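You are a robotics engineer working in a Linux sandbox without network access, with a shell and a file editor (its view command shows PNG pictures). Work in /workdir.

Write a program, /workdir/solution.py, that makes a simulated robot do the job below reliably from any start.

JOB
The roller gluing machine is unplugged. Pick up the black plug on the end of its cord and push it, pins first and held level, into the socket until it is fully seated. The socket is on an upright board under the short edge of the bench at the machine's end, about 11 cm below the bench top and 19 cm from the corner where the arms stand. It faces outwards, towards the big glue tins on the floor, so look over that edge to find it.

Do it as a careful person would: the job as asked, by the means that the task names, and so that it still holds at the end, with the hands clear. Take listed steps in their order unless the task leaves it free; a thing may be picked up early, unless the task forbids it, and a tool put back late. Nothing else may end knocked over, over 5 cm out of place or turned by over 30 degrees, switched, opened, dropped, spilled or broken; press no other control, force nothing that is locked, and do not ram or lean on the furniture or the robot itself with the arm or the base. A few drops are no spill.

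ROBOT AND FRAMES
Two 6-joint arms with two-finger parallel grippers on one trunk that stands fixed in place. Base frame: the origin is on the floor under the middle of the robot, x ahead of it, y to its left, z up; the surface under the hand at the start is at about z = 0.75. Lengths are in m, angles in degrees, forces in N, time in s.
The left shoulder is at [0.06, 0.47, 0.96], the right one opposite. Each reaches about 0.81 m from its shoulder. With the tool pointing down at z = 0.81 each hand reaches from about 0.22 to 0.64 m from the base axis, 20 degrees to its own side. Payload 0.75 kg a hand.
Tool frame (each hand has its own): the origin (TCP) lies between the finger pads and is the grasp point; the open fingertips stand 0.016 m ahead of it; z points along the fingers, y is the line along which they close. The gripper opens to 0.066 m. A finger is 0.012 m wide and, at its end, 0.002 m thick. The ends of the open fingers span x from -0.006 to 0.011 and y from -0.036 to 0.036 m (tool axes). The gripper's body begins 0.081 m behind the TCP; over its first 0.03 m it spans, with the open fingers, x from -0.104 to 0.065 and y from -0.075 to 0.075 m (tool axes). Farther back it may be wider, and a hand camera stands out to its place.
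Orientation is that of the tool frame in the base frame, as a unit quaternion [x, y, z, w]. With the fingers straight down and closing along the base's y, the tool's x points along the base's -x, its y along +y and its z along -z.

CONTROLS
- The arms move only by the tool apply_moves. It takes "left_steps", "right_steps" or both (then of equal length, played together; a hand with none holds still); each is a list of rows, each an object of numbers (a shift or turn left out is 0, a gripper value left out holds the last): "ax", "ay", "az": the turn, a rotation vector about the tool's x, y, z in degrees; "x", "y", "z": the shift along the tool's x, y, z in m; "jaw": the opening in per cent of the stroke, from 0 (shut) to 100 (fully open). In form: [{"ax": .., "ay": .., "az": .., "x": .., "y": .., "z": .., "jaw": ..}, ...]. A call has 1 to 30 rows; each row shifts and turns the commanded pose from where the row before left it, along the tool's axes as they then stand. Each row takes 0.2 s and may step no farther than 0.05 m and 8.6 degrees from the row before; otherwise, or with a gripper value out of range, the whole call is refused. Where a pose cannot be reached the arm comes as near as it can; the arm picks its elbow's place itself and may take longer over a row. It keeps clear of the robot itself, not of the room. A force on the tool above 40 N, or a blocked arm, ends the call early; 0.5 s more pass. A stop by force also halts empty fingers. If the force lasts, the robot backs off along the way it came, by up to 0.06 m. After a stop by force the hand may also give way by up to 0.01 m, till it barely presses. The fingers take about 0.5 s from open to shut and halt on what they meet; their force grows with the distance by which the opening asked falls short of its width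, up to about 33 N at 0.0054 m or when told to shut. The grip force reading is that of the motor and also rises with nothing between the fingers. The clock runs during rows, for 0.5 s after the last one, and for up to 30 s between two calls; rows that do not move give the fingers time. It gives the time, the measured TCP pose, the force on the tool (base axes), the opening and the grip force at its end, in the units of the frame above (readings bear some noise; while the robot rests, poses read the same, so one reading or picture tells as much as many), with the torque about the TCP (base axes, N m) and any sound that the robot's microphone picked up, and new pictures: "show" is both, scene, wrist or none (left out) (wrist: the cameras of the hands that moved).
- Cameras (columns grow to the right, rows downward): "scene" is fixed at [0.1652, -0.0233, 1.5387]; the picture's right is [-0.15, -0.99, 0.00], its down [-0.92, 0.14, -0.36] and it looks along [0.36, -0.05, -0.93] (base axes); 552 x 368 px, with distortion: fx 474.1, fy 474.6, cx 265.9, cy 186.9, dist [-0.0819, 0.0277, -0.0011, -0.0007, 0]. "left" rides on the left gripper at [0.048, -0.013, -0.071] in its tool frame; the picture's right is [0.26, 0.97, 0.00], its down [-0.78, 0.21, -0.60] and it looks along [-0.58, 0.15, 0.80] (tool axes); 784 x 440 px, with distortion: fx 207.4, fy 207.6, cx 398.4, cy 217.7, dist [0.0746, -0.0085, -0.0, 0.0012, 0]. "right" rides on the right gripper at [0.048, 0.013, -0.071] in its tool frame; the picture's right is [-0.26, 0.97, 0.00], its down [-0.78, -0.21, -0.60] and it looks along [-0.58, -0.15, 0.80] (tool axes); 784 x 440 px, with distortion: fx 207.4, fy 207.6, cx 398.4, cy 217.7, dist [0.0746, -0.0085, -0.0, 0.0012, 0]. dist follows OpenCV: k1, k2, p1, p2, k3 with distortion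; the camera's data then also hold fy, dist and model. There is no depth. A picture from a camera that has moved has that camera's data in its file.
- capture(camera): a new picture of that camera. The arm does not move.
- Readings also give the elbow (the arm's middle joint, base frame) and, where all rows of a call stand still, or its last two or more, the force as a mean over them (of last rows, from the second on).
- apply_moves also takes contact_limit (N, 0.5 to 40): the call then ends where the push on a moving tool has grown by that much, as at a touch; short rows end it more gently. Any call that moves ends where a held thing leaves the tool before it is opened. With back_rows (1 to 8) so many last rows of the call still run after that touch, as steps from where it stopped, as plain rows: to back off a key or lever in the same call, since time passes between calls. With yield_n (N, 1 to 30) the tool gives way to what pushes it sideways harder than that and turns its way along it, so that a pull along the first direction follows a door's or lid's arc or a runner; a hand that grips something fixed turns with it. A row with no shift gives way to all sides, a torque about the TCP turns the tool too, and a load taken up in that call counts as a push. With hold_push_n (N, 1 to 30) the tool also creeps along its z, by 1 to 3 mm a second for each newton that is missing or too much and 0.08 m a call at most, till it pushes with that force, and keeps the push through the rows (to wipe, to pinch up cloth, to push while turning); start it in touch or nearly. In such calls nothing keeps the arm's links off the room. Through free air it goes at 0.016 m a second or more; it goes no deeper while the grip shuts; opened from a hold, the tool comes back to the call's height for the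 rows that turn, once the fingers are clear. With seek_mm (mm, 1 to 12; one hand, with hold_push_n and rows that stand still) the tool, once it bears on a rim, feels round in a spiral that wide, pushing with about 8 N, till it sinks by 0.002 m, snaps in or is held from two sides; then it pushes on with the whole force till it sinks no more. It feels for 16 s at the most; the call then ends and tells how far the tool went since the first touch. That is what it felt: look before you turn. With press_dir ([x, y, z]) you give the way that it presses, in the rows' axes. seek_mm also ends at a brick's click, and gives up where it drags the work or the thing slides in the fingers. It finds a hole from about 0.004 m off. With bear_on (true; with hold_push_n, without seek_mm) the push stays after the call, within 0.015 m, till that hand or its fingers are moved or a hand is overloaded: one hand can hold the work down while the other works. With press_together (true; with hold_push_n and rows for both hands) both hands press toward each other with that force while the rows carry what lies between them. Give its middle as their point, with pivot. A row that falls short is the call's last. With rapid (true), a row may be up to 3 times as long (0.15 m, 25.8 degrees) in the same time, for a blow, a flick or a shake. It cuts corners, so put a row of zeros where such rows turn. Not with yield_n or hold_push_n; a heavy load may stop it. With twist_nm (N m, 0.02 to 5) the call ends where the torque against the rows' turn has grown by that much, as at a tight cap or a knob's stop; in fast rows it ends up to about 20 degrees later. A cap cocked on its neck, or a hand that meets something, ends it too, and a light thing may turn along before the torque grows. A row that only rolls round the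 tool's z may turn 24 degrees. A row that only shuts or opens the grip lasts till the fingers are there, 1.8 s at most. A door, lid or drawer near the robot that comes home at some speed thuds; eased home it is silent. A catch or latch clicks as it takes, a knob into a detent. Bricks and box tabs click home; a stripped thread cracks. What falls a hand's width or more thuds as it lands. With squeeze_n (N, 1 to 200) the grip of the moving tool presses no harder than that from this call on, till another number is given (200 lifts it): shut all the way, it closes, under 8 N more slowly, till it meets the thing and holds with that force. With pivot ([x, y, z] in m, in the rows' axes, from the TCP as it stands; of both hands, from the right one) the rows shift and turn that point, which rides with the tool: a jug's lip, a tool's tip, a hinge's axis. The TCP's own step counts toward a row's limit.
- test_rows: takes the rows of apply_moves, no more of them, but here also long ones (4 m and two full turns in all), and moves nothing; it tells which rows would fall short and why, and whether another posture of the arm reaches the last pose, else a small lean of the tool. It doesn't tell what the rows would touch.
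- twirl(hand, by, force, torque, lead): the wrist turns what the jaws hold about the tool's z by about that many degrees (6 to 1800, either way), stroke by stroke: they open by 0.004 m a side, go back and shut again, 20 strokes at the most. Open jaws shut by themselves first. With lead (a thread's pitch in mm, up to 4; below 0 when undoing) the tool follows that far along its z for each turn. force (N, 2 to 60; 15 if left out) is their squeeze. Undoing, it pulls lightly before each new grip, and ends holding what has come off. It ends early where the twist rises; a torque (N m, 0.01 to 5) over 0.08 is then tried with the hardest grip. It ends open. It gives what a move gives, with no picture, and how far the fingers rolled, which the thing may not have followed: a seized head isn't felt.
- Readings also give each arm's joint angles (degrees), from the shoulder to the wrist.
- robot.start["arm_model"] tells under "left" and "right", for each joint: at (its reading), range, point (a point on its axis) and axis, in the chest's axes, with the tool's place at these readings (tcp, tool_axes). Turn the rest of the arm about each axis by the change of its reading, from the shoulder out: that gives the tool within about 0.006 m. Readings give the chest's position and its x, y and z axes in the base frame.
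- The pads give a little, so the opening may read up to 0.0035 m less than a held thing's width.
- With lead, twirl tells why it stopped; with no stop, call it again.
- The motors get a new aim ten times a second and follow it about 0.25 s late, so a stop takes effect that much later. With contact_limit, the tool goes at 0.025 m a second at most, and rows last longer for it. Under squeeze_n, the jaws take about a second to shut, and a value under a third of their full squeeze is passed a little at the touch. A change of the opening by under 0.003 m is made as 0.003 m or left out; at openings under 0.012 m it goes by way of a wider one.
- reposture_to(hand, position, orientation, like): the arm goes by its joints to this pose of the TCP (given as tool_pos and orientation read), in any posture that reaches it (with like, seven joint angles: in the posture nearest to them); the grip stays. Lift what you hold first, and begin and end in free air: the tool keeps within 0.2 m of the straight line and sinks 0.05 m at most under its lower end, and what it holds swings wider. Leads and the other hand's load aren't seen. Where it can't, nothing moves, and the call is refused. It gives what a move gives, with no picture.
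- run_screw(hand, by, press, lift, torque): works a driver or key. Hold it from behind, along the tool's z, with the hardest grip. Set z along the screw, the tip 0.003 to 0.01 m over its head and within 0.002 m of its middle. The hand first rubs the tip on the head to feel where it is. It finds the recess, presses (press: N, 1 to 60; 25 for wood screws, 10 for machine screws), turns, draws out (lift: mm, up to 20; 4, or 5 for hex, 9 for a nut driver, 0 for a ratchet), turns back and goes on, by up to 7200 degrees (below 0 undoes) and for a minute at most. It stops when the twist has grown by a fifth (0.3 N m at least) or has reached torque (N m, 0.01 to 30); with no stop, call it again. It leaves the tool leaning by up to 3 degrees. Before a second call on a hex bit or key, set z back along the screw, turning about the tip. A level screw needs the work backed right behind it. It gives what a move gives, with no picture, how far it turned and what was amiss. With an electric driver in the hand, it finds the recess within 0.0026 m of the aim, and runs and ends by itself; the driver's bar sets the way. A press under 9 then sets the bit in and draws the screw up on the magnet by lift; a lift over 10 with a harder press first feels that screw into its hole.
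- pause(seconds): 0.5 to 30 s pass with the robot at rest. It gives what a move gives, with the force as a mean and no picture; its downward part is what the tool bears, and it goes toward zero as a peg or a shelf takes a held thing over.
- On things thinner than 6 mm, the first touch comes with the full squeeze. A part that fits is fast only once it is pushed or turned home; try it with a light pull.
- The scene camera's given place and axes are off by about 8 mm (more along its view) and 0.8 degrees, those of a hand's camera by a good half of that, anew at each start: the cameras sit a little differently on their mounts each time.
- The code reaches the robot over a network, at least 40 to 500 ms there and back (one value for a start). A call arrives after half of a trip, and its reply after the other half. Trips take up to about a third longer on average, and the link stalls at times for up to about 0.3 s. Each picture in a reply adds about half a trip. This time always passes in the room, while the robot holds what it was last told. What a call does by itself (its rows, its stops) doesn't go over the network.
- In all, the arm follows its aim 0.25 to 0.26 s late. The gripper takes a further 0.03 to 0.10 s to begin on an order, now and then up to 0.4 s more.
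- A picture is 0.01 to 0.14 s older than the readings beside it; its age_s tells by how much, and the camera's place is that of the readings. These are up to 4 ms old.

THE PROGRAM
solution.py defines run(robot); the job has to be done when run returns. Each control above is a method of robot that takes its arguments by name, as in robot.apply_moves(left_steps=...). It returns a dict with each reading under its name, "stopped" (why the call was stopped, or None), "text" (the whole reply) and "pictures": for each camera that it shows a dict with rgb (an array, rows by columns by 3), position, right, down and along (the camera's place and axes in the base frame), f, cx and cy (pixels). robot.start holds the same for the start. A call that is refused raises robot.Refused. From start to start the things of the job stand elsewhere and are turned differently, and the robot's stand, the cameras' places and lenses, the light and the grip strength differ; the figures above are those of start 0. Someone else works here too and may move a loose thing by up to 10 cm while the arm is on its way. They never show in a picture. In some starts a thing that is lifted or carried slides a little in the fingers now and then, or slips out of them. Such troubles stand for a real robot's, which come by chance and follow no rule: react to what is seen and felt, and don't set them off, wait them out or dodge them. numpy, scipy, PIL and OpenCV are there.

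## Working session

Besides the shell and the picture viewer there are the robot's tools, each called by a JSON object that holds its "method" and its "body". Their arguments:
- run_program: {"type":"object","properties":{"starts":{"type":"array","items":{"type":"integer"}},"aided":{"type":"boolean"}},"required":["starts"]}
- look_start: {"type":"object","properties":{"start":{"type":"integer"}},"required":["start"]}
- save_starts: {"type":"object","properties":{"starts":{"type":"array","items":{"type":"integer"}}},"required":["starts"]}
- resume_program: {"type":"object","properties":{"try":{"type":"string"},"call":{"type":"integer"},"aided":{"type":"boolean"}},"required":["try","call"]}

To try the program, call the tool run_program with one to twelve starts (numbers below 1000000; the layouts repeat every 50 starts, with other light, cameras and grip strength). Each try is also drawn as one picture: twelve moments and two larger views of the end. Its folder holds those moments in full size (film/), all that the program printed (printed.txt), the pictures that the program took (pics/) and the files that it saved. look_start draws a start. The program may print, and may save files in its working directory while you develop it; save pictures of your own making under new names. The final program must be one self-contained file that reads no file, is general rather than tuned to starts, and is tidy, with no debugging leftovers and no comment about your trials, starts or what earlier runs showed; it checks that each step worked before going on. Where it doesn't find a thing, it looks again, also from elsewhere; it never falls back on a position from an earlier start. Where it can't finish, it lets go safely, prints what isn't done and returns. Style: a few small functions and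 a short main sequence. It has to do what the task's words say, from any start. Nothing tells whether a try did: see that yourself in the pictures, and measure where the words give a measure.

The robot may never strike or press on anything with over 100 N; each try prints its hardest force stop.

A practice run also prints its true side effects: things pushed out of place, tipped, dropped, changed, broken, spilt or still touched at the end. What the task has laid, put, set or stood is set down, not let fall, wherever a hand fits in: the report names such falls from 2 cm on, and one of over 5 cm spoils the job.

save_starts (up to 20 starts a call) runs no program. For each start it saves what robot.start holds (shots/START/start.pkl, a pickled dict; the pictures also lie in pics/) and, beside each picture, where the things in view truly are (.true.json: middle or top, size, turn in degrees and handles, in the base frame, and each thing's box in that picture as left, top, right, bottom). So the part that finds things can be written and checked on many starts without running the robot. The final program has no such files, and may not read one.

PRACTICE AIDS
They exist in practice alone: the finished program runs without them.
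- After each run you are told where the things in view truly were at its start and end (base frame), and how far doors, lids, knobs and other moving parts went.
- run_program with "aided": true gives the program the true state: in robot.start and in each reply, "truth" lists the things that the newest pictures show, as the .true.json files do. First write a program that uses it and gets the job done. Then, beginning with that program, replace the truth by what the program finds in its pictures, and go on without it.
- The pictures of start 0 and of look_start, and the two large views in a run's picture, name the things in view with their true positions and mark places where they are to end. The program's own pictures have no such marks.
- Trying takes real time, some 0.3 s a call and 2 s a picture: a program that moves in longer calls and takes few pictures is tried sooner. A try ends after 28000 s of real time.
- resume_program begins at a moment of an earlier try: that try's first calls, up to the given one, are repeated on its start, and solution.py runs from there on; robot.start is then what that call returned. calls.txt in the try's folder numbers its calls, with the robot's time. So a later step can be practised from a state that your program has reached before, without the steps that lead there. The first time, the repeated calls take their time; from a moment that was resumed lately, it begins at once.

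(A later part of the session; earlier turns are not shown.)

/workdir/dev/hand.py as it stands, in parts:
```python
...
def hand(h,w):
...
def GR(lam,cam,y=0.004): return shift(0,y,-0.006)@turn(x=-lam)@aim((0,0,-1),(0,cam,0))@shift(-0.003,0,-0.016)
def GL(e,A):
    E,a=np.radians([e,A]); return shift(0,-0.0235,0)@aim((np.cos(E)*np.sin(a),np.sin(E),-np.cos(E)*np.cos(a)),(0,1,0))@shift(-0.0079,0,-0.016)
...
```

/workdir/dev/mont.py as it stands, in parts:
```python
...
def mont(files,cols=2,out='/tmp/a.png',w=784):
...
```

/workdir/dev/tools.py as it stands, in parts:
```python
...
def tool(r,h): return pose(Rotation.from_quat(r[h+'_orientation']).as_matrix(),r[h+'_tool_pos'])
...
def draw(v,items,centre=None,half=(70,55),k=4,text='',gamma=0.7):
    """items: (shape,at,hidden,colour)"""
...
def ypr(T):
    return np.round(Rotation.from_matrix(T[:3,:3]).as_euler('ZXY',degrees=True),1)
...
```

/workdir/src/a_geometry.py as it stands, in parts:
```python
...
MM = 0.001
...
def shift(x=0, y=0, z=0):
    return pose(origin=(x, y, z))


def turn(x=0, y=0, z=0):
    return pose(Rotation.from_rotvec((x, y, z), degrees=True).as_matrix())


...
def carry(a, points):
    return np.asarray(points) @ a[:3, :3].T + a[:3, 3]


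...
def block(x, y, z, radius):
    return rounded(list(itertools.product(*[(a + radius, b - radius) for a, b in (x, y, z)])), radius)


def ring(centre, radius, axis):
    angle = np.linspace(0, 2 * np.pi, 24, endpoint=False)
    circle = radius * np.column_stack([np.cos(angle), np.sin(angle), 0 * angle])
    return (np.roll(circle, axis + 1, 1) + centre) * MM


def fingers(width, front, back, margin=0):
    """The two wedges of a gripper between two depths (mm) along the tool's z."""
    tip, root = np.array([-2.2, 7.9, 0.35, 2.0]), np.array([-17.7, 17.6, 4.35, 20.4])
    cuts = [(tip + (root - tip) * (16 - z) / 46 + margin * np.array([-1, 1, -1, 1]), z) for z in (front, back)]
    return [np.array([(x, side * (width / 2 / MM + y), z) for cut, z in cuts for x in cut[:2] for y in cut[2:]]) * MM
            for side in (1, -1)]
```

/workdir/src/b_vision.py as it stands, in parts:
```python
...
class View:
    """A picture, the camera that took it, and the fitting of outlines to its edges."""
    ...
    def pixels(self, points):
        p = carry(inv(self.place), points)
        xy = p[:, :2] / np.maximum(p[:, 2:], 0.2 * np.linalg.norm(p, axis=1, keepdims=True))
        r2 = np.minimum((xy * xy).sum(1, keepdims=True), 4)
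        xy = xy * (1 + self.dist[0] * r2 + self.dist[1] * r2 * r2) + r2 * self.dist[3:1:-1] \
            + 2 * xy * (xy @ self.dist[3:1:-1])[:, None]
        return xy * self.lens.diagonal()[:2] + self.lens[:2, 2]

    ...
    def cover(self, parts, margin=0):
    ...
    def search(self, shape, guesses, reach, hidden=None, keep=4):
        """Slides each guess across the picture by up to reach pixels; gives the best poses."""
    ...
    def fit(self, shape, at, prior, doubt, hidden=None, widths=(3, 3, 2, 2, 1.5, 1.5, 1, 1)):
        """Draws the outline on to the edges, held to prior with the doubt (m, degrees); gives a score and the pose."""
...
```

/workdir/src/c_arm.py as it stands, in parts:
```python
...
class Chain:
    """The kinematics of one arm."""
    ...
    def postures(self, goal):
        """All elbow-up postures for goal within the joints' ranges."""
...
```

```bash
cd /workdir; cat > dev/hsearch.py <<'E'
import sys; sys.argv=sys.argv[:1]; __name__='x'
exec(open('dev/hand.py').read())
d=pickle.load(open('shots/0/start.pkl','rb')); cl,cr=Chain(d,'left'),Chain(d,'right')
L=hand('left',0.014)[0]; R=hand('right',0.018)[0]
def margin(ch,T):
    best=(-99,None)
    for q in ch.postures(T):
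        m=min(q[2]-15,66-q[1],abs(q[4])-15,(165-abs(q[3]))/2,(165-abs(q[5]))/2,100-abs(q[4]))
        if m>best[0]: best=(m,q)
    return best
S=shift(0.48,0.009+0.035,0.64)@turn(x=-90)
print('socket',[np.round(q) for q in cl.postures(S@GL(50,30))])
out=[]
for yaw in range(0,360,15):
  for tilt in (-60,-45,-30,-15,0,15,30):
    for roll in (-60,-45,-30,-15,0,15,30,45):
        Rm=turn(z=yaw)@turn(x=tilt)@turn(y=roll)
        if (Rm@GL(50,30))[2,2]>-0.4 or (Rm@GR(45,1))[2,2]>-0.35 or (Rm@GR(0,1))[2,2]>-0.35: continue
        H=shift(0.42,-0.09,0.82)@Rm
        ml,ql=margin(cl,H@GL(50,30))
        if ml<0: continue
        mr=[margin(cr,H@GR(l,c)) for l in (0,35) for c in (-1,1)]
        low=min(carry(H@GL(50,30),L)[:,2].min(),*[carry(H@GR(l,c),R)[:,2].min() for l in (0,45) for c in (1,-1)])
        out.append((min(ml,*[m[0] for m in mr[::2]]),yaw,tilt,roll,np.round(ql),[int(m[0]) for m in mr],round(low,3),np.round(-Rm[:3,1],2),np.round(-Rm[:3,2],2),mr[0][1]))
out.sort(key=lambda a:-a[0])
for o in out[:40]: print('%.0f'%o[0],*o[1:-1],None if o[-1] is None else np.round(o[-1]))
E
time python dev/hsearch.py
```

```text
socket [array([  41.,   58.,   84.,   91.,   12., -105.]), array([ 41.,  58.,  84., -89., -12.,  75.])]
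17 195 0 15 [ 47.  46.  80.  74.  32. 100.] [16, 31, 19, 19] 0.8 [-0.26  0.97 -0.  ] [ 0.25  0.07 -0.97] [ 49.  34.  87. -11.  47. 131.]
17 210 -15 0 [  49.   45.   74. -132.  -35.  -28.] [25, 25, 19, 20] 0.776 [-0.48  0.84  0.26] [-0.13  0.22 -0.97] [40. 40. 76. 17. 63. 92.]
17 240 15 15 [  66.   47.   91. -132.   32.  -17.] [25, 25, 25, 16] 0.754 [-0.84  0.48 -0.26] [ 0.35  0.1  -0.93] [ 51.  32.  91. -18.  41.  91.]
16 195 0 0 [ 44.  50.  74.  75.  44. 110.] [22, 24, 29, 29] 0.795 [-0.26  0.97 -0.  ] [-0. -0. -1.] [ 46.  41.  71.   0.  67. 121.]
16 240 -15 30 [  65.   47.   67.  -31.   40. -126.] [20, 14, 15, 16] 0.764 [-0.84  0.48  0.26] [ 0.06  0.55 -0.84] [37. 32. 98. 44. 35. 37.]
15 195 -15 0 [  46.   51.   62. -133.  -51.  -38.] [28, 28, 26, 24] 0.776 [-0.25  0.93  0.26] [-0.07  0.25 -0.97] [ 41.  37.  81.  16.  56. 107.]
14 255 15 15 [  72.   52.   80. -101.   42.  -36.] [21, 20, 20, 10] 0.754 [-0.93  0.25 -0.26] [ 0.31  0.19 -0.93] [ 48.  31.  93. -10.  36.  69.]
13 255 0 30 [ 71.  53.  66. -60.  47. -86.] [16, 9, 15, 15] 0.802 [-0.97  0.26 -0.  ] [ 0.13  0.48 -0.87] [39. 30. 98. 35. 31. 27.]
13 195 15 15 [ 45.  50.  86. 110.  39.  61.] [13, 25, 20, 20] 0.754 [-0.25  0.93 -0.26] [ 0.31 -0.17 -0.93] [ 54.  40.  77. -24.  63. 138.]
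13 210 0 0 [ 48.  45.  86. -87. -28. -78.] [24, 23, 24, 24] 0.795 [-0.5   0.87 -0.  ] [-0. -0. -1.] [ 46.  42.  71.   0.  68. 106.]
13 165 0 45 [44. 50. 71. 67. 40. 65.] [20, 26, 12, 12] 0.799 [ 0.26  0.97 -0.  ] [ 0.68 -0.18 -0.71] [ 62.  38.  91. 123. -55.  24.]
13 195 -15 15 [ 49.  48.  67.  37.  43. 140.] [19, 19, 28, 28] 0.77 [-0.25  0.93  0.26] [ 0.19  0.31 -0.93] [ 44.  30.  95.  10.  34. 114.]
12 210 15 15 [  52.   46.   94.  -36.  -30. -140.] [20, 28, 28, 28] 0.754 [-0.48  0.84 -0.26] [ 0.35 -0.09 -0.93] [ 54.  37.  83. -24.  55. 125.]
11 180 -15 15 [ 46.  55.  53.  38.  58. 128.] [12, 18, 16, 16] 0.77 [0.   0.97 0.26] [ 0.26  0.25 -0.93] [ 46.  30.  96.  -2.  33. 139.]
11 210 -15 -15 [  46.   48.   74. -116.  -41.  -33.] [12, 12, 11, 11] 0.77 [-0.48  0.84  0.26] [-0.35  0.09 -0.93] [39. 52. 53. 17. 87. 94.]
11 255 0 15 [ 69.  48.  76. -71.  34. -64.] [31, 18, 10, 10] 0.8 [-0.97  0.26 -0.  ] [ 0.07  0.25 -0.97] [43. 35. 85. 11. 48. 51.]
11 225 15 30 [  63.   46.   94. -143.   28.  -25.] [10, 10, 23, 14] 0.759 [-0.68  0.68 -0.26] [ 0.51  0.2  -0.84] [ 52.  29. 103. -42.  26. 128.]
11 240 -15 15 [  62.   44.   75.  -21.   27. -124.] [28, 21, 10, 11] 0.77 [-0.84  0.48  0.26] [-0.09  0.35 -0.93] [38. 37. 83. 24. 54. 57.]
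10 195 0 -15 [ 41.  56.  68.  78.  55. 119.] [10, 9, 22, 21] 0.792 [-0.26  0.97 -0.  ] [-0.25 -0.07 -0.97] [ 43.  53.  51.   7.  90. 117.]
10 195 -15 -15 [  43.   56.   58. -123.  -59.  -34.] [18, 17, 19, 19] 0.77 [-0.25  0.93  0.26] [-0.31  0.17 -0.93] [ 38.  48.  62.  20.  79. 106.]
9 165 15 45 [41. 55. 74. 93. 47. 42.] [18, 20, 9, 9] 0.754 [ 0.25  0.93 -0.26] [ 0.64 -0.36 -0.68] [ 63.  44.  79. 129. -70.   7.]
9 165 -15 30 [ 46.  57.  48.  34.  61. 107.] [15, 19, 9, 13] 0.764 [0.25 0.93 0.26] [ 0.54  0.09 -0.84] [ 55.  30. 100. 134. -34.  20.]
8 180 0 45 [48. 45. 83. 79. 23. 63.] [26, 27, 8, 8] 0.799 [ 0.  1. -0.] [ 0.71 -0.   -0.71] [ 60.  33. 101. 113. -42.  22.]
8 240 0 30 [ 67.  46.  80. -70.  30. -87.] [7, 7, 23, 18] 0.802 [-0.87  0.5  -0.  ] [ 0.25  0.43 -0.87] [ 42.  28. 102.  23.  23.  53.]
8 180 -15 30 [ 49.  49.  63.  33.  45. 120.] [7, 8, 11, 15] 0.764 [0.   0.97 0.26] [ 0.5   0.22 -0.84] [ 52.  28. 105. 138. -23.   2.]
7 180 15 15 [41. 56. 71. 87. 52. 76.] [7, 21, 14, 15] 0.754 [ 0.    0.97 -0.26] [ 0.26 -0.25 -0.93] [ 54.  43.  70. -22.  71. 150.]
7 210 0 -15 [ 45.  49.  83. -83. -40. -72.] [7, 6, 15, 15] 0.792 [-0.5   0.87 -0.  ] [-0.22 -0.13 -0.97] [ 44.  55.  47.   4.  93. 104.]
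7 225 -15 30 [  61.   44.   73.  -18.   30. -151.] [9, 8, 22, 23] 0.764 [-0.68  0.68  0.26] [ 0.2   0.51 -0.84] [ 40.  29. 103.  42.  24.  54.]
7 210 -15 15 [  53.   44.   74. -152.  -30.  -20.] [23, 24, 25, 26] 0.77 [-0.48  0.84  0.26] [ 0.1   0.35 -0.93] [41. 32. 93. 18. 39. 91.]
7 180 0 15 [ 43.  53.  66.  63.  49. 102.] [8, 30, 6, 6] 0.8 [ 0.  1. -0.] [ 0.26 -0.   -0.97] [ 51.  35.  85. -15.  52. 149.]
6 255 0 45 [  73.   60.   52.  -57.   62. -103.] [12, 11, 17, 18] 0.799 [-0.97  0.26 -0.  ] [ 0.18  0.68 -0.71] [ 36.  30. 108.  81.  27. -20.]
6 255 -15 30 [  68.   53.   54.  -34.   54. -111.] [30, 13, 6, 7] 0.764 [-0.93  0.25  0.26] [-0.09  0.54 -0.84] [35. 36. 90. 42. 47. 26.]
6 225 -15 0 [  54.   42.   80. -141.  -21.   -7.] [22, 23, 11, 12] 0.776 [-0.68  0.68  0.26] [-0.18  0.18 -0.97] [40. 43. 70. 16. 69. 79.]
6 150 0 45 [41. 60. 52. 57. 59. 67.] [17, 20, 21, 21] 0.799 [ 0.5   0.87 -0.  ] [ 0.61 -0.35 -0.71] [ 63.  44.  79. 131. -69.  27.]
5 270 15 15 [ 75.  61.  62. -81.  57. -50.] [19, 14, 15, 5] 0.754 [-0.97  0.   -0.26] [ 0.25  0.26 -0.93] [46. 31. 94.  0. 35. 44.]
5 165 15 30 [40. 60. 63. 80. 57. 66.] [9, 20, 5, 6] 0.759 [ 0.25  0.93 -0.26] [ 0.42 -0.35 -0.84] [ 59.  44.  72. 145. -72.  -7.]
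4 195 0 30 [50. 43. 85. 77. 19. 87.] [10, 17, 7, 6] 0.802 [-0.26  0.97 -0.  ] [ 0.48  0.13 -0.87] [ 53.  30.  99. 144. -32. -24.]
4 225 0 -15 [ 51.  45.  92. -53. -28. -89.] [5, 5, 3, 3] 0.792 [-0.71  0.71 -0.  ] [-0.18 -0.18 -0.97] [46. 56. 44.  0. 94. 91.]
4 210 15 45 [ 60.  46.  95.  21. -29. 150.] [14, 14, 3, 3] 0.754 [-0.48  0.84 -0.26] [ 0.7   0.2  -0.68] [ 57.  30. 109.  94. -29.   6.]
4 180 -15 0 [ 43.  62.  40.  44.  71. 138.] [20, 30, 27, 27] 0.776 [0.   0.97 0.26] [ 0.    0.26 -0.97] [ 42.  35.  85.  15.  51. 123.]
real	0m4.152s
user	0m4.279s
sys	0m0.046s
```

```bash
cd /workdir; cat >> src/b_vision.py <<'E'

    def from_above(self, low, high, level, hidden=None):
        """A map of the level plane between two corners, 2 mm a pixel: its points and how wood-like each looks."""
        x, y = np.meshgrid(np.arange(low[0], high[0], 2 * MM), np.arange(low[1], high[1], 2 * MM))
        points = np.dstack([x, y, np.full(x.shape, level)])
        uv = np.float32(self.pixels(points.reshape(-1, 3)).reshape(*x.shape, 2))
        logs = np.log(cv2.GaussianBlur(self.rgb, (0, 0), 0.8) + 12)
        woody = np.minimum(logs[..., 1], np.log(180)) + 2 * (logs[..., 0] - logs[..., 2])
        if hidden is not None:
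            woody[hidden > 0] = np.nan
        return points, cv2.remap(np.float32(woody), uv, None, cv2.INTER_NEAREST, borderValue=np.nan)


def dark_spots(view, hidden):
    """Places on the bench where a dark, plug-sized thing has bare wood round it, the likeliest first."""
    points, woody = view.from_above((0.15, -0.5), (0.75, 0.22), BENCH + 0.025, hidden)

    def round_about(radius):
        angles = np.linspace(0, 2 * np.pi, 24, endpoint=False)
        steps = np.int32(np.round(radius * np.column_stack([np.cos(angles), np.sin(angles)])))
        return np.sort([np.roll(woody, step, (0, 1)) for step in steps], axis=0)

    score = np.nan_to_num(round_about(21)[7] - np.maximum(round_about(6)[20], round_about(2)[20]))
    score[np.isnan(round_about(21)[17])] = 0
    score = cv2.GaussianBlur(score, (0, 0), 2)
    peaks = (score == cv2.dilate(score, np.ones((31, 31)))) & (score > 0.15)
    return list(zip(points[peaks][np.argsort(-score[peaks])], -np.sort(-score[peaks])))
E
cat > /tmp/t6.py <<'E'
exec(open('dev/tools.py').read())
BENCH=0.75
HAND=block((-110,75),(-85,85),(-230,20),5)
for s in range(30):
    d=pickle.load(open(f'shots/{s}/start.pkl','rb')); th={}
    for c in ['scene','left','right']:
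        for t in json.load(open(f'shots/{s}/pics/000_{c}.true.json'))['things']: th[t['name']]=t
    c=np.array(th['roller gluing machine plug']['centre']); o=''
    for cam in ('scene','right'):
        v=View(d['pictures'][cam]); hid=v.cover([carry(tool(d,h),HAND) for h in ('left','right')]) if cam=='scene' else v.cover([carry(tool(d,cam),a) for a in fingers(0.066,16,-60)],10)
        o+='  | '+' '.join('%3.0fmm:%.2f'%(np.linalg.norm((p-c)[:2])*1000,sc) for p,sc in dark_spots(v,hid)[:3]).ljust(36)
    print('%2d'%s,o)
E
python /tmp/t6.py
```

```text
 0   |   9mm:0.85 330mm:0.41 309mm:0.35      | 290mm:1.87  40mm:0.66 163mm:0.40    
 1   | 335mm:0.89  11mm:0.64 236mm:0.38      | 162mm:0.47 330mm:0.24 255mm:0.17    
 2   |  19mm:0.85 283mm:0.37 123mm:0.18      | 161mm:0.38 345mm:0.36 199mm:0.24    
 3   | 305mm:0.36 248mm:0.25 337mm:0.21      | 277mm:1.67  84mm:0.70 238mm:0.56    
 4   |   9mm:0.70                            | 128mm:0.49  89mm:0.29 210mm:0.17    
 5   |  10mm:0.81 236mm:0.19                 |  13mm:0.32 250mm:0.27               
 6   |   5mm:0.90                            | 196mm:0.52 154mm:0.27 190mm:0.20    
 7   |  23mm:0.79 406mm:0.37 123mm:0.25      | 320mm:0.36 140mm:0.35  95mm:0.20    
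 8   |  16mm:0.95 252mm:0.36 218mm:0.19      | 239mm:1.67 339mm:0.57  31mm:0.53    
 9   |   4mm:0.92                            | 344mm:1.80 128mm:0.68 190mm:0.53    
10   |  12mm:0.90 380mm:0.46 292mm:0.29      | 349mm:0.44 445mm:0.28               
11   |  14mm:0.84 206mm:0.45 292mm:0.35      | 333mm:0.33  14mm:0.26 227mm:0.19    
12   |   9mm:0.81 322mm:0.37 346mm:0.29      |  36mm:0.63 297mm:0.57 304mm:0.42    
13   | 187mm:0.17                            |  13mm:0.81 228mm:0.47 156mm:0.46    
14   |  10mm:0.73 288mm:0.40 167mm:0.26      | 205mm:0.52 338mm:0.17 194mm:0.15    
15   |   3mm:0.46 244mm:0.28 185mm:0.20      |  14mm:0.85  58mm:0.65 295mm:0.49    
16   |  16mm:0.65 163mm:0.28 166mm:0.24      | 309mm:0.46 165mm:0.44  33mm:0.16    
17   |  13mm:0.44 286mm:0.39 251mm:0.20      | 109mm:0.69 133mm:0.67 218mm:0.58    
18   |   6mm:0.68 100mm:0.30 243mm:0.18      | 110mm:0.61 231mm:0.50 445mm:0.36    
19   | 261mm:0.27 168mm:0.20 198mm:0.18      |  15mm:0.68 246mm:0.52 222mm:0.35    
20   |  28mm:0.95 279mm:0.24 250mm:0.22      | 387mm:0.31 437mm:0.29 498mm:0.25    
21   |  19mm:0.54                            | 295mm:0.42 182mm:0.29  27mm:0.29    
22   |  14mm:0.90 312mm:0.26 279mm:0.20      |  13mm:0.99 204mm:0.29 366mm:0.26    
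23   |  25mm:1.05 180mm:0.25 231mm:0.17      | 278mm:0.43 158mm:0.25 218mm:0.15    
24   | 347mm:0.74 165mm:0.17                 |   9mm:0.71 264mm:0.55 232mm:0.35    
25   | 249mm:0.32 379mm:0.30                 |  25mm:0.71  96mm:0.35 301mm:0.29    
26   |  16mm:0.69 270mm:0.49 173mm:0.26      |  15mm:0.62 198mm:0.39               
27   | 226mm:0.34 211mm:0.25                 |   4mm:0.89 142mm:0.62 143mm:0.54    
28   | 319mm:0.66 184mm:0.31 288mm:0.29      |  23mm:0.97 134mm:0.64 300mm:0.57    
29   |   9mm:0.67 477mm:0.51 276mm:0.24      | 172mm:0.26                          
```

```bash
cd /workdir; cat > /tmp/t6.py <<'E'
exec(open('dev/tools.py').read())
BENCH=0.75
HAND=block((-110,75),(-85,85),(-230,20),5)
PLUG=[(block((-18,18),(-20,20),(-12,12),6),1),(np.vstack([ring((0,y,0),5.5,1) for y in (-18,-35.5)]),1)]
I=[]
for s in range(30):
    d=pickle.load(open(f'shots/{s}/start.pkl','rb')); th={}
    for c in ['scene','left','right']:
        for t in json.load(open(f'shots/{s}/pics/000_{c}.true.json'))['things']: th[t['name']]=t
    t=th['roller gluing machine plug']; c=np.array(t['centre']); o=''
    v=View(d['pictures']['scene']); hid=None
    for p,sc in dark_spots(v,hid)[:4]:
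        G=[shift(*p)@turn(z=y)@turn(x=x) for y in range(0,360,20) for x in (0,35)]
        f,F=max([v.fit(PLUG,g,g,[0.01,0.01,0.005,10,3,15],widths=(1.5,1,1)) for g in v.search(PLUG,G,6,keep=4)],key=lambda a:a[0])
        e=np.linalg.norm((p-c)[:2])*1000
        o+='  | %3.0fmm %.2f %.2f'%(e,sc,f)+(' %4.0f'%((ypr(F)[0]-t['yaw']+180)%360-180) if e<35 else '     ')
        if e>35 and sc*f>0.22: I.append(draw(v,[(PLUG,F,None,(0,255,0))],half=(40,40),k=3,text='%d %.2f %.2f'%(s,sc,f)))
    print('%2d'%s,o)
mont(I[:16],8,w=240)
E
python /tmp/t6.py
```

```text
 0   | 257mm 1.18 0.65       |   9mm 0.85 0.72    6  | 167mm 0.54 0.51       | 485mm 0.46 0.24     
 1   | 335mm 0.89 0.21       |  11mm 0.58 0.75    1  | 236mm 0.38 0.30       | 288mm 0.23 0.33     
 2   |  19mm 0.83 0.75   -0  | 538mm 0.37 0.32       | 280mm 0.35 0.40       | 210mm 0.35 0.32     
 3   |  19mm 0.81 0.62   -2  | 305mm 0.36 0.32       | 280mm 0.33 0.37       | 248mm 0.25 0.27     
 4   |   9mm 0.70 0.73   -1
 5   |  10mm 0.81 0.77   -0  | 388mm 0.26 0.51       | 198mm 0.24 0.30       | 236mm 0.19 0.30     
 6   |   5mm 0.90 0.75   -1  | 255mm 0.33 0.45       | 161mm 0.20 0.35       | 356mm 0.19 0.38     
 7   |  23mm 0.79 0.73   -0  | 337mm 0.51 0.37       | 123mm 0.25 0.47       | 124mm 0.22 0.37     
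 8   |  16mm 0.95 0.63  176  | 204mm 0.93 0.40       | 287mm 0.87 0.41       | 237mm 0.50 0.46     
 9   |   4mm 0.92 0.73   -0  | 239mm 0.16 0.29     
10   |  12mm 0.90 0.74   -0  | 341mm 0.69 0.45       | 404mm 0.61 0.47       | 499mm 0.56 0.38     
11   |  14mm 0.84 0.74   -0  | 486mm 0.63 0.22       | 169mm 0.49 0.34       | 206mm 0.45 0.42     
12   |   9mm 0.81 0.69    3  | 316mm 0.53 0.53       | 311mm 0.38 0.41       | 322mm 0.37 0.23     
13   |   8mm 0.87 0.78   -1  | 353mm 0.25 0.29       | 284mm 0.24 0.29       | 175mm 0.22 0.34     
14   |  10mm 0.73 0.78   -0  | 398mm 0.63 0.21       | 408mm 0.60 0.49       | 173mm 0.43 0.40     
15   |  13mm 0.90 0.78    2  | 171mm 0.88 0.53       | 298mm 0.66 0.18       | 237mm 0.45 0.46     
16   | 231mm 1.09 0.66       | 136mm 0.99 0.46       |  16mm 0.65 0.75    0  | 329mm 0.56 0.43     
17   | 156mm 1.11 0.47       | 240mm 0.82 0.42       |  14mm 0.70 0.76    2  | 150mm 0.51 0.43     
18   |   6mm 0.68 0.76    0  | 247mm 0.30 0.33       | 100mm 0.29 0.33       | 243mm 0.18 0.40     
19   |  18mm 0.67 0.71    1  | 177mm 0.66 0.47       | 349mm 0.45 0.44       | 316mm 0.30 0.49     
20   |  28mm 0.95 0.73   -4  | 238mm 0.52 0.50       | 276mm 0.31 0.37       | 467mm 0.31 0.43     
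21   |  23mm 0.52 0.71   -2  | 213mm 0.36 0.32     
22   |  14mm 0.90 0.76    0  | 373mm 0.83 0.54       | 361mm 0.27 0.34       | 312mm 0.26 0.23     
23   |  25mm 1.05 0.72   -1  | 180mm 0.25 0.34       | 231mm 0.17 0.45       | 217mm 0.16 0.37     
24   | 355mm 0.83 0.25       |  17mm 0.71 0.76   -1  | 162mm 0.62 0.42       | 286mm 0.54 0.33     
25   |  12mm 0.65 0.78   -1  | 247mm 0.61 0.26       | 249mm 0.32 0.30       | 313mm 0.29 0.48     
26   |  16mm 0.69 0.73    2  | 270mm 0.49 0.31       | 173mm 0.26 0.45       | 309mm 0.26 0.33     
27   |  21mm 0.86 0.75    1  | 192mm 0.81 0.45       | 341mm 0.78 0.41       | 276mm 0.36 0.42     
28   |  10mm 0.92 0.75    3  | 432mm 0.71 0.31       | 312mm 0.66 0.32       | 129mm 0.49 0.43     
29   |   9mm 0.67 0.72    1  | 515mm 0.56 0.25       | 275mm 0.51 0.36       | 545mm 0.50 0.27     
```

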